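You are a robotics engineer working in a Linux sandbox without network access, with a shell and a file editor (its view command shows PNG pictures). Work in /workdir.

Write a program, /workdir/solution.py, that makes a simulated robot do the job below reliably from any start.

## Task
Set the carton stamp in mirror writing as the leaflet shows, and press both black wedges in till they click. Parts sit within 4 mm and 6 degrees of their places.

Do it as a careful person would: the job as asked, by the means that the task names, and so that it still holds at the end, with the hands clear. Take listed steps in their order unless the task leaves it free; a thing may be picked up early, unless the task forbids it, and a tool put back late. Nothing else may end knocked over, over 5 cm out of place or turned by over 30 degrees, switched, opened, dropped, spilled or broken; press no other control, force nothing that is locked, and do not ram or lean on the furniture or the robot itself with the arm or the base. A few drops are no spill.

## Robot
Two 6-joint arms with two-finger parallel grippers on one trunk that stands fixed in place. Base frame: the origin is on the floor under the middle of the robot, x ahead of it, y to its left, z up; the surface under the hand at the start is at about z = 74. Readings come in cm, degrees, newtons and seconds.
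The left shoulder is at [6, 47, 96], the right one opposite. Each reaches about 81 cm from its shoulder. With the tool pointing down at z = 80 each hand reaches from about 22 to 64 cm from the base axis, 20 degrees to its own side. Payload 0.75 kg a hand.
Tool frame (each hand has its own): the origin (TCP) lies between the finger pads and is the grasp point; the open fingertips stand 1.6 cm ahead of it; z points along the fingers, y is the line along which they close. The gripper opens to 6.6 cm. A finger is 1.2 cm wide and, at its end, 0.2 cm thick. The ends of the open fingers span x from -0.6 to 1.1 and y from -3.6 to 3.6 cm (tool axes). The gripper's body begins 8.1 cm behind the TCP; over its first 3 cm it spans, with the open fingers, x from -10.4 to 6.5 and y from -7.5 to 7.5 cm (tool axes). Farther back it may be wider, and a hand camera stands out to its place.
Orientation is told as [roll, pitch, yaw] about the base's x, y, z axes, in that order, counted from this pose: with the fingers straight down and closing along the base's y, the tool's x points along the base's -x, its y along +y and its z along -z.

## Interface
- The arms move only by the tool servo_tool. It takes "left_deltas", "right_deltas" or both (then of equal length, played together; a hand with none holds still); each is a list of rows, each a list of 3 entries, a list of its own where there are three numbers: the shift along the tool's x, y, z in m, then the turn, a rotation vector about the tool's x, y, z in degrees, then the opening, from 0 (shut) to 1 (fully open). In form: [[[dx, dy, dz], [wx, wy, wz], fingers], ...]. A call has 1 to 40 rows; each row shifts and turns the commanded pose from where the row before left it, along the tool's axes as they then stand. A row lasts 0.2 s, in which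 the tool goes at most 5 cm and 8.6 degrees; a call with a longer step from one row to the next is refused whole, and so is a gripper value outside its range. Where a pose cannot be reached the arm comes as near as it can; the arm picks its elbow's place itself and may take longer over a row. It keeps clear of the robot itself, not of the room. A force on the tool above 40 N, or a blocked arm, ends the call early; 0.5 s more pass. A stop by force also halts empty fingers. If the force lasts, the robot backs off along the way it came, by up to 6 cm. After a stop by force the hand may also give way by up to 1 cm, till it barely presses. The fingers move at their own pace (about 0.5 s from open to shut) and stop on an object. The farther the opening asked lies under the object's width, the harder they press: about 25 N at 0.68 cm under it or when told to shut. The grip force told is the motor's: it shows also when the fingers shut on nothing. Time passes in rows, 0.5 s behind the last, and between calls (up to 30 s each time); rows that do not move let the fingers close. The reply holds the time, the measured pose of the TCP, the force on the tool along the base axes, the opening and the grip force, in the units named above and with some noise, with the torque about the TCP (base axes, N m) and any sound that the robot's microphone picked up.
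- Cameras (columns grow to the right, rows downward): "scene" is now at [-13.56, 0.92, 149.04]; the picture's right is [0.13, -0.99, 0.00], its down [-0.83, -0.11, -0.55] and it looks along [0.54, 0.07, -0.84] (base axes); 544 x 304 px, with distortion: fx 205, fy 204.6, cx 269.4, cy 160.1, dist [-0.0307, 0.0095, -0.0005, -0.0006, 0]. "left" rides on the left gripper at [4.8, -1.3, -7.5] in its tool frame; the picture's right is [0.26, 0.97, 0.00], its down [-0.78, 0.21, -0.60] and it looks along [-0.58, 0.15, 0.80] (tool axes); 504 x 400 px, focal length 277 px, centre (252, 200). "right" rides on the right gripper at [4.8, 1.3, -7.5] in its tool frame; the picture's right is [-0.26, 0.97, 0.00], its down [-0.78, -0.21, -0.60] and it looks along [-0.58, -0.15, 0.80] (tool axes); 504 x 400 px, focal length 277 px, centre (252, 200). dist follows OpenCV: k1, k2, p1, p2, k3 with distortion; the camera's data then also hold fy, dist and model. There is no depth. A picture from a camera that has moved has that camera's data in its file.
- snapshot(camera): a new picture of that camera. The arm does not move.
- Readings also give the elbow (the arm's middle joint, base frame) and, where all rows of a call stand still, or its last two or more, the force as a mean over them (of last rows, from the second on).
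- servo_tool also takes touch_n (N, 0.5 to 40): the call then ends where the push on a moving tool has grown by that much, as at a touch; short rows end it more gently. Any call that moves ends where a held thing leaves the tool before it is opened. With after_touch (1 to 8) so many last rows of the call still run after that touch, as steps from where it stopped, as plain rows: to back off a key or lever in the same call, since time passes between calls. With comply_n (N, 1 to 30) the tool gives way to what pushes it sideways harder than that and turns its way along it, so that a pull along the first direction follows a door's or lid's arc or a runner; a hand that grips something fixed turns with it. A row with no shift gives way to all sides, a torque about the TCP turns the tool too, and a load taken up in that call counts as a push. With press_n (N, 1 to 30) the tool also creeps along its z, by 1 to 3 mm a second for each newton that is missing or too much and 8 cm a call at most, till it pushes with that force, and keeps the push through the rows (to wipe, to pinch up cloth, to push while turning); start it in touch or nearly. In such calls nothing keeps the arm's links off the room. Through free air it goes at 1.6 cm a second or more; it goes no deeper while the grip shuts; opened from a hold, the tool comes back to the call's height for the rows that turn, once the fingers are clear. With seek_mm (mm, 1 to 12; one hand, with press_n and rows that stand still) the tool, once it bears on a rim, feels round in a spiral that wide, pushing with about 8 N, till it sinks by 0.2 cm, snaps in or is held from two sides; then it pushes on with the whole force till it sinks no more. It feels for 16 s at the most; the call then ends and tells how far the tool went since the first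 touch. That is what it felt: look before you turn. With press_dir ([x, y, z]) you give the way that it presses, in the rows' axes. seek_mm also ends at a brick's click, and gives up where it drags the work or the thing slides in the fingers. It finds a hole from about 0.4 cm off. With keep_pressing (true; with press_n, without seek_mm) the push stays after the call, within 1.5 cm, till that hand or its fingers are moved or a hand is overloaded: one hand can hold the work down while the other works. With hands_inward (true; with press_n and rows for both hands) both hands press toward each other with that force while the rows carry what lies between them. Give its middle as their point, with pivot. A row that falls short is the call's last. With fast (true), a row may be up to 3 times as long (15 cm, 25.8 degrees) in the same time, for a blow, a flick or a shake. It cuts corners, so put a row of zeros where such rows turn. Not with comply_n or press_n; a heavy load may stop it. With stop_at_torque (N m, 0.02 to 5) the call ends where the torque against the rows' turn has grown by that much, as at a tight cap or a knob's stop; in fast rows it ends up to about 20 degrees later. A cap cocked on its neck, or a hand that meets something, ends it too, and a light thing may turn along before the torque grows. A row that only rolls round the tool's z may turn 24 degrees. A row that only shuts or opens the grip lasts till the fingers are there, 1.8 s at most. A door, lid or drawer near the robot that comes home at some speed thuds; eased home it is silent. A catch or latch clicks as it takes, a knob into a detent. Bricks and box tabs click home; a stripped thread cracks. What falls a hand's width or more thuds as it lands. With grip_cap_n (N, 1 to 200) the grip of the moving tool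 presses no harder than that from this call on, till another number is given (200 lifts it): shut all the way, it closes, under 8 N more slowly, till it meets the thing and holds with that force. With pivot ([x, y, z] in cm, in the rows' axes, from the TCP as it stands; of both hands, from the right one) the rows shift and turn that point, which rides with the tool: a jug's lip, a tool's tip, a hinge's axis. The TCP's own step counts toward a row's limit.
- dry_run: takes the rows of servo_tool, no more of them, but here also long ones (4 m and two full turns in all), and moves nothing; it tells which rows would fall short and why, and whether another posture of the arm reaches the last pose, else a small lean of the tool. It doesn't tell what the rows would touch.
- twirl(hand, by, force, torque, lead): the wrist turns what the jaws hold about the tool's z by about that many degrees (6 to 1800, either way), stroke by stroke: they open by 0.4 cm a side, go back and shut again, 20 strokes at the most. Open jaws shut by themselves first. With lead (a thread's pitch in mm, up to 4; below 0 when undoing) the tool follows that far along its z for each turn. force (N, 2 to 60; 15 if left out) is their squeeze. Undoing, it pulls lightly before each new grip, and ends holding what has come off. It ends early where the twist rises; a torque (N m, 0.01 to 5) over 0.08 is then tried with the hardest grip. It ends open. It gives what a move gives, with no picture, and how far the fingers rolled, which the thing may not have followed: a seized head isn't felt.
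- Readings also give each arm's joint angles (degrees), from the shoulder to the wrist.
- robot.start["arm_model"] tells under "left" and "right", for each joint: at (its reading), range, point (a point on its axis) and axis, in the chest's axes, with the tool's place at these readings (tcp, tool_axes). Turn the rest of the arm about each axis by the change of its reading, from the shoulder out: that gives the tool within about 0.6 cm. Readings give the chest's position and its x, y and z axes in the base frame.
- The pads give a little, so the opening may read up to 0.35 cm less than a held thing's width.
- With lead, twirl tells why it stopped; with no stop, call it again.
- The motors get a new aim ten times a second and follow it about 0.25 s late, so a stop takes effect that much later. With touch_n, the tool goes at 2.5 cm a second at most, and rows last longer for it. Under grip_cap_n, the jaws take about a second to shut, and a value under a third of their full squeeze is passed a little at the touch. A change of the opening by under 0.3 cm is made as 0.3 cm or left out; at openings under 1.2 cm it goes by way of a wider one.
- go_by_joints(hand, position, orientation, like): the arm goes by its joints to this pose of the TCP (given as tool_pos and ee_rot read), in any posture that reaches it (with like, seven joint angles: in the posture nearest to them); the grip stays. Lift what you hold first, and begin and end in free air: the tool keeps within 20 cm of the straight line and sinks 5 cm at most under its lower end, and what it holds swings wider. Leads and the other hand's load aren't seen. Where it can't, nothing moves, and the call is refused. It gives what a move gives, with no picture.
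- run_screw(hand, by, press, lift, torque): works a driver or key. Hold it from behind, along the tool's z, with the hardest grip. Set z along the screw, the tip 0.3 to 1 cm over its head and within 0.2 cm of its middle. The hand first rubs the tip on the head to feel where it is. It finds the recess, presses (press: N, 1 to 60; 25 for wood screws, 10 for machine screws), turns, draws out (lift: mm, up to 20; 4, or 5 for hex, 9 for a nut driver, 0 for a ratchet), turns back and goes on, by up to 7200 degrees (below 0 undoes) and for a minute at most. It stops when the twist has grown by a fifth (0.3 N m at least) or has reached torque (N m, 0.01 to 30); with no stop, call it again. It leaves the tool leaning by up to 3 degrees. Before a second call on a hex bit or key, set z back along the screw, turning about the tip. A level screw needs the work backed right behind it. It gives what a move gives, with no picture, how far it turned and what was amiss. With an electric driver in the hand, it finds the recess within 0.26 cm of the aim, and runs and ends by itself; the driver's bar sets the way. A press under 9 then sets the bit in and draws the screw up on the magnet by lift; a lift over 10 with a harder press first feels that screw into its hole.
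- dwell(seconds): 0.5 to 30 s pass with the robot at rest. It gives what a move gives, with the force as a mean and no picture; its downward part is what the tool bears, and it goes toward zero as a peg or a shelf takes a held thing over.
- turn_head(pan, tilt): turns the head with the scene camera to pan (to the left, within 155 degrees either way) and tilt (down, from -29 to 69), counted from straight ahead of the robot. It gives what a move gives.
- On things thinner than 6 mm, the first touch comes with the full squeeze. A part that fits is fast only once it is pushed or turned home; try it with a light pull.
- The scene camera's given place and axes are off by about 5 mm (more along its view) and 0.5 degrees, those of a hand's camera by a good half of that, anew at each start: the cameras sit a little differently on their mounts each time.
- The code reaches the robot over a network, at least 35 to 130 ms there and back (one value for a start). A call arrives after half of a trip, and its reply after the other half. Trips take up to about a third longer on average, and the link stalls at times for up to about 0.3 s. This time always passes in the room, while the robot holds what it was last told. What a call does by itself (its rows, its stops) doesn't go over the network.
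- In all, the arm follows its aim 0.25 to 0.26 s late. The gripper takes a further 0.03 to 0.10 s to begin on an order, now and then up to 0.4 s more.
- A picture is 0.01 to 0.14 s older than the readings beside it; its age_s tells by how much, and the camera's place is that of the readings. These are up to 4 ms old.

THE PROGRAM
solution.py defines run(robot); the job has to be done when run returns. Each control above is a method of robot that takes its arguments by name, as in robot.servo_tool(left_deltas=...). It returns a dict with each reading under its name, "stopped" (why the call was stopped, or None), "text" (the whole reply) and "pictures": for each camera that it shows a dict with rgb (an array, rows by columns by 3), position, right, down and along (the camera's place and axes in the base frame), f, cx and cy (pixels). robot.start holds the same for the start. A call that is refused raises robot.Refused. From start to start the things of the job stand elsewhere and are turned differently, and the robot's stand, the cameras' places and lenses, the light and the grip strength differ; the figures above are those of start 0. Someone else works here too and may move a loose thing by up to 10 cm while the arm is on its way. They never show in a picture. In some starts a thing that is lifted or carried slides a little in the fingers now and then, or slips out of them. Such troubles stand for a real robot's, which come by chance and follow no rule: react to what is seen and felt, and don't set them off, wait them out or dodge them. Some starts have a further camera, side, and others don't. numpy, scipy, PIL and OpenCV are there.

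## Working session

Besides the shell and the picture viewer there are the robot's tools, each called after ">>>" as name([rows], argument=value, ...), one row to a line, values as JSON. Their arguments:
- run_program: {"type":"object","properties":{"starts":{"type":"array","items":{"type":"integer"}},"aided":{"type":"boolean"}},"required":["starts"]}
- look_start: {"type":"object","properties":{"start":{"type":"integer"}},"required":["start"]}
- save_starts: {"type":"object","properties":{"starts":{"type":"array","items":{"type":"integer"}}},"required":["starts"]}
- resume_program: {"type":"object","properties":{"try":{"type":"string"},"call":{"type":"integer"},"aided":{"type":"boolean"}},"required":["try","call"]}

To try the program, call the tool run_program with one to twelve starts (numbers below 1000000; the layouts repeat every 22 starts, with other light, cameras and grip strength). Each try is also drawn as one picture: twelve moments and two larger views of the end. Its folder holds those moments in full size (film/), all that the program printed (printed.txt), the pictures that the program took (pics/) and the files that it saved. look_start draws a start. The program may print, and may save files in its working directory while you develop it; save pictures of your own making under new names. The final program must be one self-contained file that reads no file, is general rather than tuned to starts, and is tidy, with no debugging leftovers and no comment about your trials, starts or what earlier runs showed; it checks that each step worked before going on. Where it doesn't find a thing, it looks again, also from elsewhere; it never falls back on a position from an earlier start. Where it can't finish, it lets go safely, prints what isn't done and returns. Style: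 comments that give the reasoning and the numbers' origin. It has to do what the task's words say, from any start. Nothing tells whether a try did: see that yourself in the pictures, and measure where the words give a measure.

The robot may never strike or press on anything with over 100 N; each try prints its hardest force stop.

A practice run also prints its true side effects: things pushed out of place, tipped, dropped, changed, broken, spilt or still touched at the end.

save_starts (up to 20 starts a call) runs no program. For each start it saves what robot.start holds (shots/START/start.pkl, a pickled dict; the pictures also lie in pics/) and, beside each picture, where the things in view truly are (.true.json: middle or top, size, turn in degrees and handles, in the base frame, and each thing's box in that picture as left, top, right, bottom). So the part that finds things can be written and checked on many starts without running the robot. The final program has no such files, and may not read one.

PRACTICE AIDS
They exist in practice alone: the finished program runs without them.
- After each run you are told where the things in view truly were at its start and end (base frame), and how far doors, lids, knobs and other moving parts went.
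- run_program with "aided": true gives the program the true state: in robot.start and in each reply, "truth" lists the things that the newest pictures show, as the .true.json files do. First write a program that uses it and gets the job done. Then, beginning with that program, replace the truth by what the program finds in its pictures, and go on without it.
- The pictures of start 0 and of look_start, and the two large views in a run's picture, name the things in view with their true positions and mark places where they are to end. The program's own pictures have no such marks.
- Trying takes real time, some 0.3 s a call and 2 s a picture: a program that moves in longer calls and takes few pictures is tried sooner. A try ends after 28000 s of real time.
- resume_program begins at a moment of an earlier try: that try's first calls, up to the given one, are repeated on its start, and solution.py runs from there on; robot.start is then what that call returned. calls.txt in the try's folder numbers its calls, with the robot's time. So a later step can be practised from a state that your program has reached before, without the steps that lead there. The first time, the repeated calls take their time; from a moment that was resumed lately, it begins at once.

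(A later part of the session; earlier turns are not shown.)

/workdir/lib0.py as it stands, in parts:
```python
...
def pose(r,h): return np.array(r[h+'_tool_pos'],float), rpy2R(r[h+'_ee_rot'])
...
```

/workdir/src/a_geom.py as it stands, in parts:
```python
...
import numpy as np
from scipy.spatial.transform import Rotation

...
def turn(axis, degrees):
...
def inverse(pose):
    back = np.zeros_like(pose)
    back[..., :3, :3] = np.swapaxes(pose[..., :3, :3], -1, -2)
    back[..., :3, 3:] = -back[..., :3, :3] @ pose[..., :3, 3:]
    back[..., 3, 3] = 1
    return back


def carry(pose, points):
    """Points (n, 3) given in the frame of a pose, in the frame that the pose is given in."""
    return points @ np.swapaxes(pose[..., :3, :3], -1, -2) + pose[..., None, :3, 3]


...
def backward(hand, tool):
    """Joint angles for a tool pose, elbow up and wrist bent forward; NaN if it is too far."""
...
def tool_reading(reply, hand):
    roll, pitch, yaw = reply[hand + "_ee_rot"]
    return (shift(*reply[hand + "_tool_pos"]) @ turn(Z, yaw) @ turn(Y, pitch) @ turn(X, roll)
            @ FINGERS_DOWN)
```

```bash
cd /workdir; cat > an1.py <<'EOF'
exec(open('src/a_geom.py').read())
import pickle
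np.set_printoptions(precision=2,suppress=True,linewidth=170,floatmode='fixed',sign=' ')
L=pickle.load(open(f'runs/008_start2/log.pkl','rb'))
for l in L:
    r=l['r']; f=lambda h:np.delete(r[h+'_joint angles'],2)-backward(h,l['cmd'][h])
    print(l['tag'],r['t'],np.array(r['left_tool_pos'])-L[0]['cmd']['left'][:3,3],f('left').round(1).tolist(),'|',r['right_joint angles'][:2]+r['right_joint angles'][3:])
EOF
python3 an1.py
```

```text
in 7.3 [-0.43  0.43 -0.94] [0.0, 0.3, 1.0, -0.1, -0.1, 0.2] | [43.1, 42.3, 76.5, -36.1, 41.4, -113.6]
still 8.1 [-0.32  0.35 -0.94] [0.0, 0.6, 0.6, 0.0, -0.1, 0.2] | [43.1, 42.6, 76.1, -36.1, 41.4, -113.7]
still 8.8 [-0.30  0.34 -0.94] [-0.1, 0.6, 0.5, 0.0, -0.1, 0.2] | [43.1, 42.6, 76.1, -36.1, 41.4, -113.7]
still 9.6 [-0.29  0.33 -0.93] [-0.1, 0.6, 0.5, 0.0, -0.1, 0.2] | [43.1, 42.6, 76.1, -36.1, 41.4, -113.7]
still 10.3 [-0.27  0.33 -0.92] [-0.1, 0.6, 0.5, 0.0, -0.2, 0.2] | [43.1, 42.6, 76.0, -36.1, 41.4, -113.7]
still 11.1 [-0.28  0.31 -0.92] [-0.1, 0.7, 0.5, 0.0, -0.2, 0.2] | [43.1, 42.6, 76.0, -36.1, 41.4, -113.7]
still 11.9 [-0.27  0.31 -0.92] [-0.1, 0.7, 0.4, 0.0, -0.2, 0.2] | [43.0, 42.6, 76.0, -36.1, 41.4, -113.7]
still 12.6 [-0.25  0.31 -0.92] [-0.1, 0.7, 0.4, 0.0, -0.2, 0.2] | [43.0, 42.7, 76.0, -36.1, 41.4, -113.7]
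still 13.4 [-0.24  0.30 -0.92] [-0.1, 0.7, 0.4, 0.0, -0.2, 0.2] | [43.0, 42.7, 75.9, -36.1, 41.3, -113.7]
dwell 14.4 [-0.23  0.30 -0.92] [-0.1, 0.7, 0.4, 0.0, -0.2, 0.2] | [43.0, 42.7, 75.9, -36.1, 41.3, -113.7]
dwell 15.5 [-0.22  0.30 -0.94] [-0.1, 0.7, 0.3, 0.0, -0.2, 0.2] | [43.0, 42.7, 75.9, -36.1, 41.3, -113.7]
dwell 16.5 [-0.21  0.30 -0.95] [-0.1, 0.7, 0.3, 0.0, -0.2, 0.2] | [43.0, 42.7, 75.9, -36.1, 41.3, -113.7]
dwell 17.6 [-0.20  0.30 -0.95] [-0.1, 0.8, 0.3, 0.0, -0.2, 0.2] | [43.0, 42.7, 75.9, -36.1, 41.3, -113.7]
dwell 23.1 [-0.16  0.30 -0.99] [-0.1, 0.8, 0.2, 0.0, -0.2, 0.2] | [43.0, 42.8, 75.8, -36.0, 41.3, -113.7]
dwell 28.7 [-0.15  0.31 -1.04] [-0.2, 0.9, 0.2, 0.0, -0.2, 0.2] | [43.0, 42.9, 75.8, -36.0, 41.3, -113.7]
x+ 29.5 [-0.16  0.31 -1.05] [-0.2, 0.8, 0.4, -0.0, -0.2, 0.3] | [43.0, 42.9, 75.8, -36.0, 41.3, -113.7]
x+ 30.2 [-0.16  0.31 -1.06] [-0.1, 0.8, 0.5, -0.1, -0.2, 0.4] | [43.0, 42.9, 75.7, -36.0, 41.3, -113.7]
x+ 31.0 [-0.17  0.31 -1.06] [-0.1, 0.7, 0.6, -0.0, -0.3, 0.3] | [43.0, 42.9, 75.7, -36.0, 41.3, -113.7]
x+ 31.7 [-0.18  0.30 -1.07] [-0.0, 0.6, 0.8, -0.1, -0.3, 0.3] | [43.0, 42.9, 75.7, -36.0, 41.3, -113.7]
x+ 32.5 [-0.17  0.30 -1.06] [-0.0, 0.6, 0.8, -0.1, -0.3, 0.4] | [43.0, 42.9, 75.7, -36.0, 41.3, -113.7]
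x+ 33.2 [-0.15  0.29 -1.05] [0.0, 0.6, 0.9, -0.1, -0.4, 0.5] | [43.1, 43.0, 75.5, -35.9, 41.8, -114.2]
x+ 34.0 [-0.14  0.29 -1.05] [0.1, 0.5, 1.1, -0.2, -0.4, 0.6] | [43.2, 43.0, 75.5, -35.9, 41.9, -114.2]
x+ 34.8 [-0.08  0.24 -0.96] [0.1, 0.4, 1.0, -0.2, -0.4, 0.5] | [43.2, 43.0, 75.4, -35.9, 41.9, -114.2]
x+ 35.5 [-0.06  0.24 -0.96] [0.1, 0.4, 1.1, -0.3, -0.5, 0.6] | [43.2, 43.0, 75.4, -35.8, 41.9, -114.2]
x+ 36.3 [ 0.04  0.18 -0.92] [0.2, 0.4, 0.9, -0.2, -0.3, 0.4] | [43.3, 43.0, 75.4, -35.8, 41.9, -114.2]
x+ 37.0 [ 0.05  0.18 -0.91] [0.2, 0.4, 1.0, -0.3, -0.3, 0.5] | [43.3, 43.0, 75.3, -35.8, 42.0, -114.2]
x+ 37.8 [ 0.07  0.18 -0.90] [0.3, 0.4, 1.0, -0.2, -0.4, 0.5] | [43.3, 43.0, 75.3, -35.8, 42.0, -114.2]
x+ 38.6 [ 0.19  0.13 -0.85] [0.2, 0.4, 0.8, -0.2, -0.2, 0.4] | [43.4, 43.0, 75.3, -35.8, 42.0, -114.2]
x+ 39.3 [ 0.19  0.15 -0.92] [0.2, 0.4, 0.9, -0.3, -0.2, 0.5] | [43.5, 43.0, 75.3, -35.8, 42.0, -114.2]
x- 40.1 [ 0.21  0.15 -0.91] [0.2, 0.5, 0.7, -0.2, -0.2, 0.4] | [43.5, 43.0, 75.3, -35.8, 42.1, -114.1]
x- 40.8 [ 0.23  0.14 -0.90] [0.2, 0.7, 0.5, -0.1, -0.2, 0.3] | [43.5, 43.1, 75.3, -35.8, 42.1, -114.1]
x- 41.6 [ 0.24  0.14 -0.90] [0.1, 0.7, 0.4, -0.1, -0.1, 0.2] | [43.5, 43.1, 75.3, -35.8, 42.1, -114.1]
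x- 42.4 [ 0.24  0.15 -0.91] [0.1, 0.8, 0.3, -0.0, -0.1, 0.1] | [43.5, 43.1, 75.2, -35.8, 42.1, -114.1]
x- 43.1 [ 0.24  0.15 -0.92] [0.0, 0.9, 0.1, 0.0, -0.1, -0.0] | [43.5, 43.1, 75.2, -35.8, 42.0, -114.1]
x- 43.9 [ 0.24  0.16 -0.94] [0.0, 0.9, -0.0, -0.0, -0.0, 0.2] | [43.5, 43.1, 75.2, -35.8, 42.0, -114.2]
x- 44.7 [ 0.22  0.17 -0.96] [-0.0, 1.0, -0.1, 0.0, 0.0, 0.1] | [43.5, 43.1, 75.2, -35.8, 42.0, -114.2]
x- 45.5 [ 0.21  0.16 -0.99] [-0.1, 1.1, -0.3, 0.1, 0.0, -0.0] | [43.5, 43.1, 75.1, -35.8, 42.0, -114.2]
x- 46.2 [ 0.10  0.28 -1.17] [-0.1, 1.2, -0.1, 0.0, 0.1, 0.1] | [43.3, 43.1, 75.1, -35.7, 42.0, -114.4]
x- 47.0 [ 0.06  0.32 -1.24] [-0.1, 1.2, -0.1, 0.1, 0.1, -0.0] | [43.3, 43.2, 75.1, -35.7, 42.0, -114.4]
x- 47.8 [ 0.05  0.32 -1.26] [-0.2, 1.3, -0.2, 0.2, 0.1, -0.0] | [43.2, 43.2, 75.1, -35.8, 41.9, -114.4]
x- 48.6 [-0.08  0.31 -1.36] [-0.1, 1.4, -0.1, 0.0, 0.2, 0.1] | [43.2, 43.2, 75.1, -36.0, 41.6, -114.1]
x- 49.4 [-0.09  0.32 -1.38] [-0.2, 1.4, -0.2, 0.1, 0.2, -0.0] | [43.2, 43.2, 75.1, -36.0, 41.6, -114.1]
x- 50.1 [-0.14  0.27 -1.40] [-0.1, 1.5, -0.4, 0.1, 0.2, 0.1] | [43.1, 43.2, 75.1, -36.0, 41.5, -114.1]
x- 50.9 [-0.26  0.39 -1.63] [-0.1, 1.6, -0.1, 0.1, 0.2, 0.1] | [43.1, 43.2, 75.1, -36.0, 41.5, -114.1]
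x- 51.6 [-0.27  0.40 -1.65] [-0.2, 1.6, -0.1, 0.1, 0.2, 0.0] | [43.1, 43.2, 75.1, -36.0, 41.4, -114.1]
z- 52.4 [-0.30  0.38 -1.66] [-0.1, 1.6, -0.1, 0.1, 0.2, 0.0] | [43.0, 43.2, 75.2, -36.0, 41.3, -114.1]
z- 53.2 [-0.30  0.36 -1.68] [-0.1, 1.5, -0.1, 0.0, 0.1, 0.1] | [43.0, 43.2, 75.2, -36.1, 41.2, -114.1]
z- 54.0 [-0.36  0.34 -1.68] [-0.1, 1.5, -0.1, 0.1, 0.1, 0.0] | [43.0, 43.2, 75.2, -36.2, 41.2, -114.1]
z- 54.7 [-0.37  0.35 -1.70] [-0.1, 1.4, -0.1, 0.1, 0.2, -0.0] | [43.0, 43.3, 75.2, -36.2, 41.2, -114.1]
z- 55.5 [-0.38  0.35 -1.71] [-0.1, 1.4, 0.0, 0.1, 0.3, -0.1] | [43.0, 43.4, 75.2, -36.3, 41.2, -114.1]
z- 56.2 [-0.37  0.32 -1.70] [-0.1, 1.3, -0.0, 0.2, 0.2, -0.1] | [43.0, 43.5, 75.2, -36.1, 41.2, -114.3]
z- 57.0 [-0.36  0.33 -1.70] [-0.1, 1.3, -0.0, 0.1, 0.3, 0.0] | [43.0, 43.6, 75.2, -36.1, 41.2, -114.4]
z- 57.8 [-0.37  0.34 -1.72] [-0.1, 1.2, -0.0, 0.2, 0.3, -0.1] | [43.0, 43.6, 75.2, -36.2, 41.2, -114.2]
z- 58.5 [-0.35  0.32 -1.72] [-0.1, 1.2, -0.1, 0.1, 0.3, -0.0] | [43.0, 43.6, 75.2, -36.3, 41.2, -114.1]
z- 59.3 [-0.37  0.32 -1.73] [-0.1, 1.1, 0.0, 0.2, 0.3, -0.1] | [43.0, 44.1, 75.1, -35.9, 41.7, -114.6]
y+ 60.0 [-0.35  0.29 -1.73] [-0.0, 1.2, -0.1, 0.1, 0.2, 0.0] | [43.0, 44.1, 75.1, -35.9, 41.7, -114.6]
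y+ 60.8 [-0.39  0.34 -1.80] [0.0, 1.3, -0.1, 0.1, 0.2, 0.1] | [43.0, 44.1, 75.1, -35.9, 41.7, -114.6]
y+ 61.6 [-0.41  0.35 -1.83] [0.1, 1.3, -0.1, 0.1, 0.3, 0.1] | [43.0, 44.1, 75.1, -36.0, 41.7, -114.4]
y+ 62.3 [-0.47  0.39 -1.99] [0.1, 1.4, 0.0, 0.1, 0.2, 0.2] | [43.0, 44.1, 75.1, -36.2, 41.6, -114.2]
y+ 63.1 [-0.48  0.41 -2.01] [0.1, 1.5, -0.1, 0.1, 0.2, 0.2] | [43.0, 44.1, 75.1, -36.3, 41.5, -114.1]
y+ 63.9 [-0.48  0.42 -2.02] [0.2, 1.5, -0.2, 0.1, 0.3, 0.2] | [43.0, 44.1, 75.3, -35.9, 41.5, -114.1]
y+ 64.8 [-0.50  0.46 -2.07] [0.2, 1.6, -0.1, 0.1, 0.3, 0.2] | [43.0, 44.2, 75.3, -35.9, 41.6, -114.1]
y+ 65.5 [-0.51  0.47 -2.08] [0.3, 1.6, -0.2, 0.2, 0.2, 0.2] | [43.0, 44.2, 75.3, -35.9, 41.6, -114.1]
y+ 66.3 [-0.53  0.64 -2.18] [0.1, 1.7, -0.1, 0.1, 0.2, 0.2] | [43.0, 44.2, 75.3, -35.9, 41.6, -114.1]
y+ 67.0 [-0.53  0.66 -2.20] [0.1, 1.8, -0.2, 0.1, 0.3, 0.1] | [43.0, 44.2, 75.3, -35.9, 41.6, -114.1]
y+ 67.8 [-0.60  0.73 -2.38] [0.2, 1.8, 0.0, 0.0, 0.2, 0.1] | [43.0, 44.2, 75.3, -35.9, 41.6, -114.1]
y+ 68.6 [-0.60  0.75 -2.40] [0.2, 1.9, -0.1, 0.1, 0.2, 0.1] | [43.0, 44.2, 75.3, -35.4, 41.7, -114.5]
y+ 69.3 [-0.61  0.79 -2.44] [0.3, 2.0, -0.1, 0.1, 0.2, 0.1] | [43.0, 44.2, 75.3, -35.4, 41.7, -114.5]
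y+ 70.1 [-0.62  0.83 -2.49] [0.3, 2.0, -0.1, 0.0, 0.2, 0.2] | [43.0, 44.2, 75.3, -35.4, 41.7, -114.5]
```

```bash
cd /workdir; cat > an2.py <<'EOF'
import pickle, numpy as np, cv2
def labels(rgb):
    g=cv2.GaussianBlur(rgb.astype('f4'),(0,0),0.8)+4
    c1=np.log(g[...,0]/g[...,1]); c2=np.log(g[...,1]/g[...,2]); lum=g.mean(2)
    L=np.full(c1.shape,3,np.uint8)
    L[(c1<-0.24)]=0
    L[(c1>-0.1)&(c2+c1*.5>0.24)]=1
    L[(c1>0.55)&(c2<.55)]=2
    L[(c2>0.65)]=4
    L[(L==3)&(c2+c1>-0.04)]=5
    return L
col=np.array([(0,120,120),(230,200,130),(255,0,0),(110,120,160),(255,255,0),(0,0,0)],np.uint8)
ims=[]
for s,h in ((0,'right'),(4,'right'),(9,'right'),(12,'right'),(15,'left'),(17,'right')):
    S=pickle.load(open(f'shots/{s}/start.pkl','rb')); rgb=S['pictures'][h]['rgb']
    ims.append(np.hstack([rgb[:270],col[labels(rgb)][:270]]))
cv2.imwrite('v/a.png',np.vstack([np.hstack(ims[i:i+2]) for i in (0,2,4)])[...,::-1])
EOF
python3 an2.py
```

```text
(no output)
```

View /workdir/v/a.png

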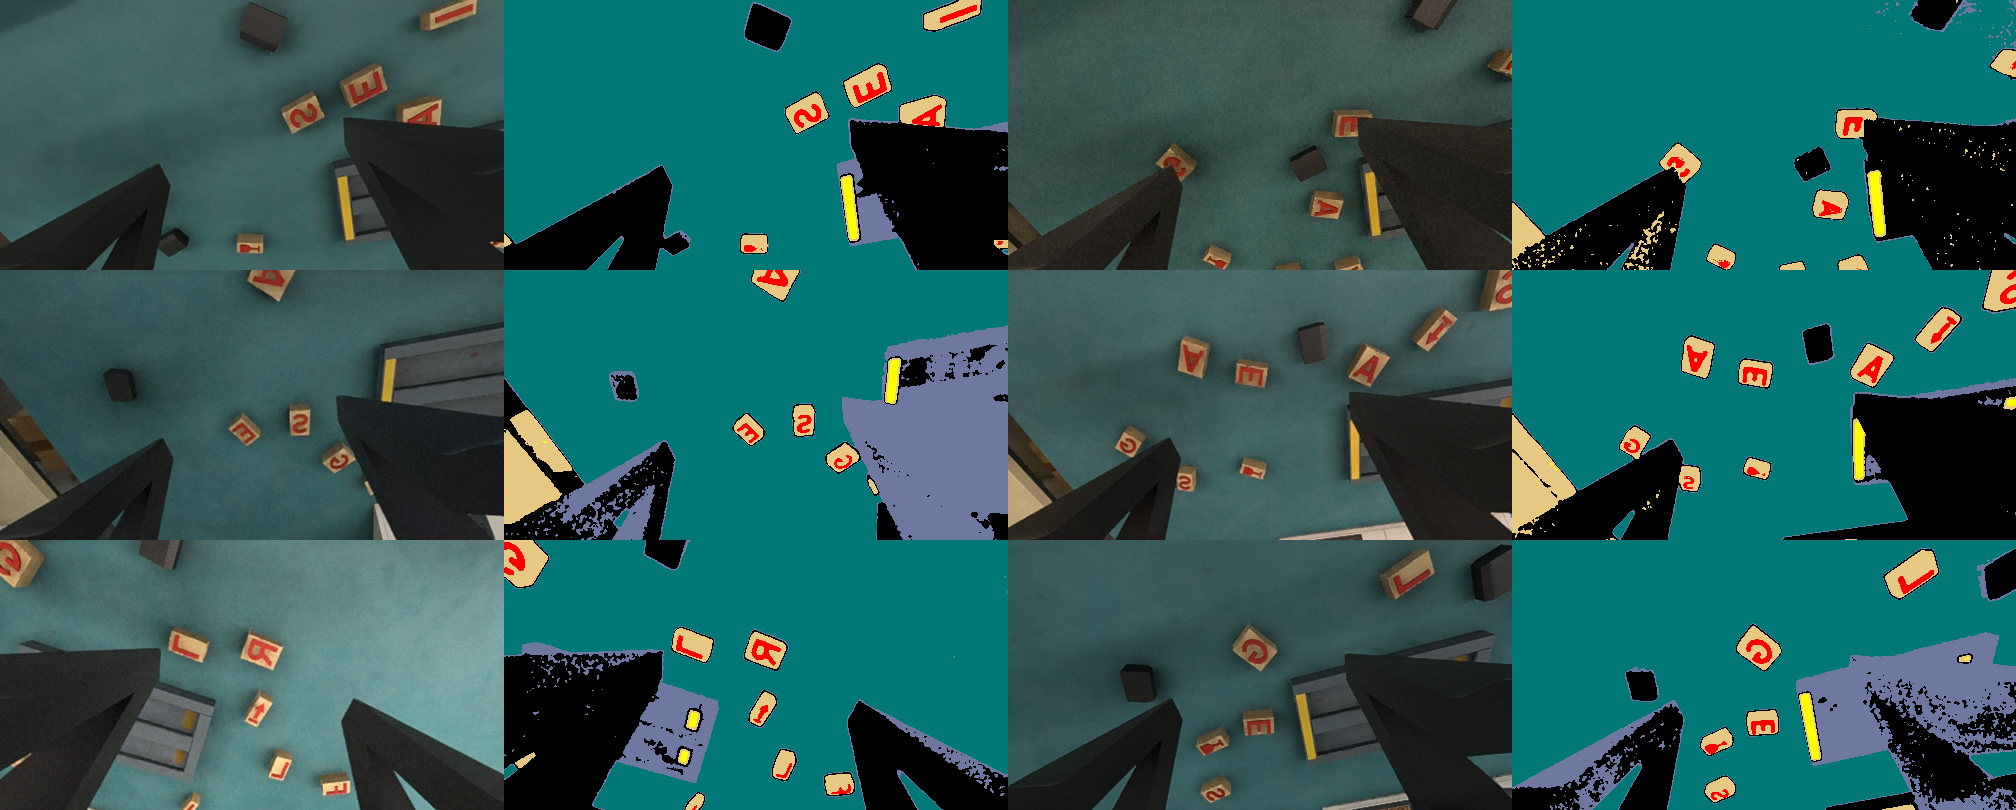

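```bash
cd /workdir; cat > an2.py <<'EOF'
import pickle, numpy as np, cv2
np.set_printoptions(precision=2,suppress=True,linewidth=170,floatmode='fixed',sign=' ')
def st(rgb):
    g=cv2.GaussianBlur(rgb.astype('f4'),(0,0),0.8)+4
    c1=np.log(g[...,0]/g[...,1]); c2=np.log(g[...,1]/g[...,2]); lum=g.mean(2)
    F=np.dstack([c1,c2,lum]); m=(c1<-.2)&(lum>40); t=np.median(F[m],0); D=F-[t[0],t[1],0]
    er=lambda m:cv2.erode(m.astype('u1'),np.ones((3,3)))>0
    top=np.zeros(c1.shape,bool); top[:210]=1
    red=er((D[...,0]>.9)&(D[...,1]<.5))&top; wood=er((D[...,0]>.35)&(D[...,0]<.8)&(D[...,1]>.15)&(D[...,1]<.5)&(lum>t[2]))&top; yel=er((D[...,1]>.6))&top
    fin=np.zeros(c1.shape,bool); fin[330:380,10:60]=1;fin[330:380,-60:-10]=1; fin&=(lum<60)&~m
    f=lambda m:np.median(D[m],0) if m.sum()>5 else np.zeros(3)
    return t,np.percentile(D[m][:,0],[1,99]),f(red)[:2],f(wood),f(yel)[:2],f(fin)
for s in range(0,20):
    S=pickle.load(open(f'shots/{s}/start.pkl','rb')); h=('left','right')[s%2]
    print(s,h[0],*st(S['pictures'][h]['rgb']))
for l in pickle.load(open('runs/005_start0/log.pkl','rb'))[::2]: print(l['cam'][0],*st(l['pic']['rgb']))
EOF
python3 an2.py
```

```text
0 l [-0.42 -0.01 82.44] [-0.10  0.16] [ 1.47  0.26] [   0.57    0.33  130.22] [ 0.66  0.87] [  0.37   0.02  30.80]
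1 r [-0.34  0.04 98.36] [-0.08  0.10] [ 1.49  0.23] [   0.58    0.32  166.04] [ 0.60  1.19] [  0.47   0.07  44.79]
2 l [-0.33  0.08 92.88] [-0.09  0.10] [ 1.43  0.28] [   0.56    0.33  131.12] [ 0.65  0.89] [  0.42   0.12  32.74]
3 r [ -0.38   0.06 107.97] [-0.07  0.12] [ 1.43  0.29] [   0.58    0.33  166.92] [ 0.53  0.93] [  0.46   0.10  46.76]
4 l [-0.35  0.06 95.05] [-0.09  0.11] [ 1.32  0.32] [   0.56    0.34  134.76] [ 0.60  1.10] [  0.40   0.09  38.15]
5 r [-0.40  0.04 68.33] [-0.10  0.13] [ 1.31  0.34] [   0.60    0.33  109.37] [ 0.62  1.10] [  0.43   0.05  24.14]
6 l [-0.36  0.06 97.96] [-0.09  0.12] [ 1.31  0.34] [   0.57    0.32  138.11] [ 0.64  0.85] [  0.39   0.08  39.85]
7 r [-0.39  0.04 80.23] [-0.08  0.12] [ 1.38  0.32] [   0.60    0.34  121.60] [ 0.61  1.08] [  0.48   0.09  28.73]
8 l [-0.40  0.00 90.15] [-0.10  0.15] [ 1.40  0.26] [   0.57    0.33  132.61] [ 0.65  0.83] [  0.39   0.01  29.62]
9 r [-0.45 -0.01 79.02] [-0.10  0.17] [ 1.43  0.30] [   0.56    0.28  124.69] [ 0.64  1.10] [ 0.38 -0.11 26.34]
10 l [-0.43 -0.02 91.55] [-0.08  0.15] [ 1.43  0.24] [   0.57    0.32  150.99] [ 0.66  0.86] [  0.40   0.06  35.23]
11 r [-0.34  0.06 86.74] [-0.08  0.10] [ 1.47  0.31] [   0.58    0.34  138.58] [ 0.66  0.90] [  0.43   0.10  36.25]
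12 l [-0.34 -0.01 99.47] [-0.10  0.11] [ 1.45  0.24] [   0.57    0.32  148.38] [ 0.64  0.89] [  0.42   0.11  39.34]
13 r [-0.37  0.07 84.36] [-0.09  0.12] [ 1.43  0.30] [   0.59    0.33  142.07] [ 0.62  1.19] [  0.41   0.10  27.71]
14 l [-0.32  0.06 98.09] [-0.09  0.11] [ 1.33  0.36] [   0.56    0.32  152.73] [ 0.67  0.87] [  0.43   0.10  34.40]
15 r [ -0.37   0.03 107.34] [-0.09  0.12] [ 1.37  0.29] [   0.57    0.32  160.87] [ 0.57  1.08] [  0.42   0.09  33.18]
16 l [ -0.33   0.11 104.76] [-0.08  0.10] [ 1.42  0.29] [   0.57    0.31  160.76] [ 0.65  0.88] [  0.43   0.11  38.26]
17 r [-0.43 -0.01 77.35] [-0.08  0.14] [ 1.52  0.28] [   0.60    0.35  119.53] [ 0.63  1.24] [  0.41   0.09  26.27]
18 l [-0.40  0.01 88.21] [-0.09  0.13] [ 1.49  0.22] [   0.58    0.35  128.28] [ 0.64  0.86] [  0.39   0.04  29.10]
19 r [-0.42 -0.01 96.91] [-0.08  0.17] [ 1.49  0.26] [   0.60    0.35  140.88] [ 0.62  1.08] [  0.40   0.03  40.42]
r [ -0.33   0.02 108.12] [-0.10  0.12] [ 1.27  0.20] [   0.43    0.23  148.90] [ 0.58  0.81] [  0.31   0.05  38.86]
r [-0.33  0.02 90.89] [-0.10  0.12] [ 1.29  0.20] [   0.43    0.24  125.37] [ 0.59  0.84] [  0.32   0.05  30.49]
l [-0.43 -0.01 91.59] [-0.10  0.20] [ 1.48  0.27] [   0.58    0.34  129.74] [ 0.67  0.87] [  0.42   0.06  41.37]
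l [ -0.42  -0.01 102.94] [-0.09  0.18] [ 1.51  0.20] [   0.57    0.33  158.75] [ 0.00  0.00] [  0.38   0.04  35.84]
r [-0.38  0.02 91.78] [-0.11  0.14] [ 1.41  0.22] [   0.56    0.32  143.64] [ 0.59  1.02] [  0.30   0.04  24.97]
l [-0.41 -0.01 97.66] [-0.11  0.15] [ 1.37  0.24] [   0.55    0.30  161.52] [ 0.58  1.09] [  0.35   0.04  28.31]
l [-0.46 -0.01 94.60] [-0.08  0.19] [ 0.00  0.00] [ 0.00  0.00  0.00] [ 0.65  0.81] [  0.41   0.09  23.79]
l [-0.46 -0.01 91.38] [-0.08  0.19] [ 0.00  0.00] [ 0.00  0.00  0.00] [ 0.63  0.83] [  0.42   0.07  23.17]
l [-0.46 -0.01 99.13] [-0.08  0.19] [ 0.00  0.00] [ 0.00  0.00  0.00] [ 0.65  0.81] [  0.41   0.08  25.11]
```

```bash
cd /workdir; python3 - <<'EOF'
import json,glob
seen={}
for f in glob.glob('shots/*/pics/*.true.json')+glob.glob('start0/pics/*.true.json'):
    s=f.split('/')[1]
    for t in json.load(open(f))['things']:
        if 'block' not in t['name'] and 'wedge' not in t['name'] and 'chase' not in t['name']: seen[(t['name'],s)]=t
for k,t in sorted(seen.items()): print(k,t['centre'],t['size'],t['yaw'],t['tilt'],t['foot_top_z'])
import pickle
for n in ('004','005'):
    L=pickle.load(open(f'runs/{n}_start0/log.pkl','rb'))
    print({t['name']:(t['centre'],t['size'],t['yaw'],t['tilt'],t['foot_top_z']) for l in L for t in l['truth'] if 'block' not in t['name']})
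print(L[0]['pic'].keys(), {k:v for k,v in L[0]['pic'].items() if k!='rgb'})
print([(l['cam'],l['tag'],l['r'][l['cam']+'_finger_gap']) for l in L])
EOF
```

```text
{'locking wedge': ([30.0, -11.4, 75.1], [2.2, 4.0, 3.2], -36.0, 90, [74.0, 76.2]), 'stamp chase': ([54.0, 5.0, 75.2], [23.2, 13.8, 2.4], -90.0, 0, [74.0, 76.4])}
{'locking wedge': ([30.0, -11.4, 75.1], [2.2, 4.0, 3.2], -36.0, 90, [74.0, 76.2]), 'stamp chase': ([54.0, 5.0, 75.2], [23.2, 13.8, 2.4], -90.0, 0, [74.0, 76.4])}
dict_keys(['position', 'right', 'down', 'along', 'f', 'cx', 'cy', 'age_s', 'rgb']) {'position': array([34.88, -9.85, 95.85]), 'right': array([-0.9685,  0.1616,  0.1894]), 'down': array([0.1967, 0.0304, 0.98  ]), 'along': array([ 0.1526,  0.9864, -0.0613]), 'f': 277.4, 'cx': 252.0, 'cy': 200.0, 'age_s': 0.116}
[('right', 'f1', 6.59), ('left', 'closed', 0.0), ('right', 'f2', 6.59), ('right', 'f3', 6.59), ('left', 'g.4', 2.6), ('right', 'f4', 6.59), ('left', 'open', 6.59), ('right', 'goblet', 6.59), ('right', 'high', 6.59), ('right', 'high', 6.59), ('left', 'high', 6.59), ('left', 'high', 6.59), ('left', 'hy', 6.59), ('left', 'hy', 6.59), ('left', 'hy', 6.59), ('left', 'hy', 6.59), ('left', 'hy', 6.59)]
```

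```bash
cd /workdir; sed -i 's/^from scipy.spatial.transform import Rotation/from scipy.spatial import ConvexHull\nfrom scipy.spatial.transform import Rotation/' src/a_geom.py; cat > src/b_things.py <<'EOF'

# ---------------------------------------------------------------------------------------------
# The things of the job. Sizes were measured in close pictures. A thing's own frame lies in the
# middle of its box, with z up as it stands in the stamp; a block's y points to its letter's top.
# ---------------------------------------------------------------------------------------------
TABLE_TOP = 74.0
TABLE, WOOD, RED, GREY, DARK, HIDDEN = range(6)  # what a pixel shows
RELIEF = 0.3  # a letter stands this high on its block
GLYPH_CELL = 0.02

# The chase's x points away from the robot and its y to the left, away from the yellow bar.
CHASE_TOP, CHASE_FLOOR = 1.2, 0.0
ROW_X = (3.27, -3.27)  # middles of the far and the near channel
ROW_WIDTH, ROW_END = 4.1, 10.0

# The leaflet's steps as (row, parts), each row running from the yellow bar to the left: seen
# from the robot it reads FRAGILE over an arrow, GLASS and a goblet, in mirror writing.
STEPS = [(0, ["F", "R", "A", "G"]), (0, ["I", "L", "E"]), (0, ["wedge"]),
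         (1, ["arrow", "G", "L", "A"]), (1, ["S", "S", "goblet"]), (1, ["wedge"])]


def bar(x0, x1, y0, y1):
    return np.array([(x0, y0), (x1, y0), (x1, y1), (x0, y1)])


def arc(x, y, rx, ry, start, end):
    """A curved stroke, 0.5 wide like all strokes, along an ellipse."""
    angle = np.radians(np.linspace(start, end, 40))
    outer, inner = (np.c_[x + (rx + d) * np.cos(angle), y + (ry + d) * np.sin(angle)]
                    for d in (0.25, -0.25))
    return np.vstack([outer, inner[::-1]])


# Each block's width, and its mirrored sign as polygons on its top.
BLOCKS = {
    "F": (2.4, [bar(0.45, 0.95, -1.55, 1.55), bar(-0.95, 0.95, 1.05, 1.55),
                bar(-0.57, 0.5, -0.25, 0.25)]),
    "R": (2.8, [bar(0.65, 1.15, -1.55, 1.55), bar(-0.15, 0.7, 1.05, 1.55),
                bar(-0.15, 0.7, -0.25, 0.25), arc(-0.15, 0.65, 0.68, 0.65, 90, 270),
                [(-0.45, -0.2), (0.1, -0.2), (-0.6, -1.55), (-1.15, -1.55)]]),
    "A": (3.2, [[(-1.35, -1.55), (-0.35, 1.55), (0, 1.55), (0, 0.85), (-0.8, -1.55)],
                [(1.35, -1.55), (0.35, 1.55), (0, 1.55), (0, 0.85), (0.8, -1.55)],
                bar(-0.7, 0.7, -0.9, -0.4)]),
    "G": (3.0, [arc(0, 0, 1.0, 1.3, 130, -180), bar(-1.25, 0, -0.35, 0.15)]),
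    "I": (1.4, [bar(-0.25, 0.25, -1.55, 1.55)]),
    "L": (2.2, [bar(0.35, 0.85, -1.55, 1.55), bar(-0.85, 0.85, -1.55, -1.05)]),
    "E": (2.6, [bar(0.55, 1.05, -1.55, 1.55), bar(-1.05, 1.05, 1.05, 1.55),
                bar(-0.63, 0.6, -0.25, 0.25), bar(-1.05, 1.05, -1.55, -1.05)]),
    "S": (2.7, [arc(0, 0.65, 0.85, 0.65, 150, -90), arc(0, -0.65, 0.85, 0.65, 330, 90)]),
    "arrow": (1.8, [[(0, 1.55), (0.68, 0.3), (-0.68, 0.3)], bar(-0.25, 0.25, -0.95, 0.35),
                    bar(-0.65, 0.65, -1.55, -1.15)]),
    "goblet": (2.0, [[(-0.75, 1.55), (-0.75, 0.65), (-0.65, 0.25), (-0.4, -0.05), (0, -0.2),
                      (0.4, -0.05), (0.65, 0.25), (0.75, 0.65), (0.75, 1.55)],
                     bar(-0.14, 0.14, -1.3, 0), bar(-0.55, 0.55, -1.55, -1.2)]),
}
EITHER_WAY_ROUND = ("I", "S", "wedge")  # these look the same after a half turn


def box(low, high):
    return np.array(list(itertools.product(*zip(low, high))), float)


def along_edge(start, end, spacing):
    """Points on an edge, clear of its corners, and its direction at each of them."""
    length = np.linalg.norm(end - start)
    share = np.linspace(0.12, length - 0.12, max(2, round(length / spacing)))[:, None] / length
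    return start + share * (end - start), np.tile((end - start) / length, (len(share), 1))


def stack(rows):
    """Joins a list of tuples of arrays into one array for each place in the tuples."""
    return [np.concatenate(column) for column in zip(*rows)]


class Shape:
    """A convex body of one colour, with or without a red sign on its top."""

    def __init__(self, corners, colour, sign=(), spacing=0.25):
        self.corners, self.colour = corners, colour
        self.size = 2 * np.abs(corners).max(0)
        self.top = corners[:, Z].max()
        planes = np.unique(ConvexHull(corners).equations.round(6) + 0.0, axis=0)
        self.normals, self.offsets = planes[:, :3], -planes[:, 3]
        on_face = np.abs(corners @ self.normals.T - self.offsets) < 1e-3
        edges = []
        for a, b in itertools.combinations(range(len(corners)), 2):
            faces = np.flatnonzero(on_face[a] & on_face[b])
            if len(faces) == 2:
                points, tangents = along_edge(corners[a], corners[b], spacing)
                edges.append((points, tangents, np.tile(self.normals[faces], (len(points), 1, 1))))
        self.edges = stack(edges)
        self.glyph = None
        if sign:
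            self.draw(sign)

    def draw(self, sign):
        """Rasters the sign and samples its outline, leaving out the corners."""
        self.glyph = np.zeros((201, 201), np.uint8)
        for polygon in sign:
            cells = np.round((np.array(polygon) / GLYPH_CELL + 100) * 16).astype(np.int32)
            cv2.fillPoly(self.glyph, [cells], 1, shift=4)
        marks = []
        for line in cv2.findContours(self.glyph, cv2.RETR_LIST, cv2.CHAIN_APPROX_NONE)[0]:
            line = (line[:, 0] - 100) * GLYPH_CELL
            ahead, behind = np.roll(line, -6, 0), np.roll(line, 6, 0)
            keep = np.flatnonzero(np.linalg.norm(ahead + behind - 2 * line, axis=1) < 0.055)[::8]
            tangents = np.c_[ahead - behind, np.zeros(len(line))][keep]
            marks.append((np.c_[line[keep], np.full(len(keep), self.top)],
                          tangents / np.linalg.norm(tangents, axis=1, keepdims=True)))
        points, tangents = stack(marks)
        outward = np.cross(tangents, [0, 0, 1])
        outward[self.inked(points + 0.06 * outward)] *= -1
        self.marks = points, tangents, outward

    def inked(self, points):
        cells = np.clip(points[..., :2] / GLYPH_CELL + 100.5, 0, 200).astype(int)
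        return self.glyph[cells[..., Y], cells[..., X]] > 0

    def cast(self, poses, eye, rays):
        """For each pose and ray: how far the ray runs to the body (or inf), and what it meets."""
        origin = np.einsum("hji,hj->hi", poses[:, :3, :3], eye - poses[:, :3, 3])
        rays = (rays @ poses[:, :3, :3]).astype(np.float32)
        near, far = np.zeros(rays.shape[:2], np.float32), np.full(rays.shape[:2], 1e4, np.float32)
        with np.errstate(divide="ignore", invalid="ignore"):
            for normal, offset in zip(self.normals.astype(np.float32), self.offsets):
                slope = rays @ normal
                reach = (offset - origin @ normal).astype(np.float32)[:, None] / slope
                near = np.where(slope < 0, np.maximum(near, reach), near)
                far = np.where(slope > 0, np.minimum(far, reach), far)
        depth = np.where(near < far, near, np.inf)
        colour = np.full(depth.shape, self.colour)
        if self.glyph is not None:
            for height in (self.top + 0.04, self.top + RELIEF):
                reach = (height - origin[:, Z:]) / (rays[..., Z] + 1e-9)
                red = (reach > 0) & (reach < depth) & self.inked(
                    origin[:, None, :2] + reach[..., None] * rays[..., :2])
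                depth, colour = np.where(red, reach, depth), np.where(red, RED, colour)
        return depth, colour

    def outline(self, eye):
        """The edges that show from eye: points, tangents, and directions away from the thing."""
        points, tangents, faces = self.edges
        facing = np.einsum("nfi,ni->nf", faces, eye - points) > 0
        rim = facing[:, 0] != facing[:, 1]
        lines = [(points[rim], tangents[rim], faces[rim].sum(1))]
        if self.glyph is not None and eye[Z] > self.top + 1:
            # The sign's walls are red too: where one faces the eye, the red ends at its foot.
            points, tangents, outward = self.marks
            averted = np.sum(outward * (eye - points), 1, keepdims=True) < 0
            lines.append((points + averted * [0, 0, RELIEF], tangents, outward))
        return stack(lines)


SHAPES = {kind: Shape(box((-width / 2, -2, -1.25), (width / 2, 2, 1.25 - RELIEF)), WOOD, sign)
          for kind, (width, sign) in BLOCKS.items()}
SHAPES["wedge"] = Shape(np.vstack([box((-1.1, -2, -0.8), (1.1, 2, 1.6)),
                                   box((-0.8, -2, -1.6), (0.8, 2, -1.6))[::2]]), DARK)
SHAPES["chase"] = Shape(box((-6.9, -11.6, -CHASE_TOP), (6.9, 11.6, CHASE_TOP)), GREY, spacing=0.4)


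def chase_marks():
    """Edges of the yellow bar and of the brass pads on which the wedges come to sit."""
    lines = []
    for corners, height in [(bar(-5.53, 5.53, -11.58, -10.41), CHASE_TOP),
                            (bar(1.9, 4.72, 8.16, 9.59), CHASE_FLOOR + 0.1),
                            (bar(-4.72, -1.9, 8.16, 9.59), CHASE_FLOOR + 0.1)]:
        corners = np.c_[corners, np.full(4, height)]
        lines += [along_edge(corners[k - 1], corners[k], 0.3) for k in range(4)]
    points, tangents = stack(lines)
    return points, tangents, np.cross(tangents, [0, 0, 1])


CHASE_MARKS = chase_marks()


def resting_ways(kind):
    """The part's poses on a level top at z = 0, upright first."""
    ways = np.array([turn(X, 0), turn(Y, 90), turn(Y, -90), turn(X, 90), turn(X, -90),
                     turn(X, 180)])
    ways[:, Z, 3] = np.abs(ways[:, Z, :3]) @ SHAPES[kind].size / 2
    return ways


class Thing:
    """A part or the chase, and where it is believed to be."""

    def __init__(self, kind, pose):
        self.kind, self.shape, self.pose = kind, SHAPES[kind], pose

    @property
    def place(self):
        return self.pose[:3, 3]

EOF
cat > an3.py <<'EOF'
exec(open('src/a_geom.py').read()); exec(open('src/b_things.py').read())
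import pickle
def finger(gap):
    out=[]
    for s in (-1,1):
        p=[]
        for d,xs,ys in ((0,(0.82,-.13),(0,.32)),(5,(0.82+1.05,-.13-1.75),(0,2.6)),(7.6,(3.6,-3.2),(0,4.5))):
            p+=[(x,s*(gap/2+y),1.6-d) for x in xs for y in ys]
        out.append(np.array(p))
    return out
L=pickle.load(open('runs/005_start0/log.pkl','rb'))
ims=[]
for i in (1,4,6,8):
    l=L[i]; p=l['pic']; h=l['cam']; C=np.eye(4); C[:3,:3]=np.c_[p['right'],p['down'],p['along']]; C[:3,3]=p['position']
    M=inverse(tool_reading(l['r'],h))@C; im=cv2.convertScaleAbs(p['rgb'],alpha=1.8).copy()
    for f in finger(l['r'][h+'_finger_gap']):
        for sel in (slice(0,8),slice(4,12)):
            Q=carry(inverse(M),f[sel]); u=Q[:,:2]/np.maximum(Q[:,2:],.3)*277.4+[251.5,199.5]
            cv2.polylines(im,[cv2.convexHull(u.astype(np.int32))],True,(255,255,0) if sel.start==0 else (255,0,255),1)
    ims.append(im)
cv2.imwrite('v/a.png',np.vstack([np.hstack(ims[:2]),np.hstack(ims[2:])])[...,::-1])
EOF
python3 an3.py
```

```text
(no output)
```

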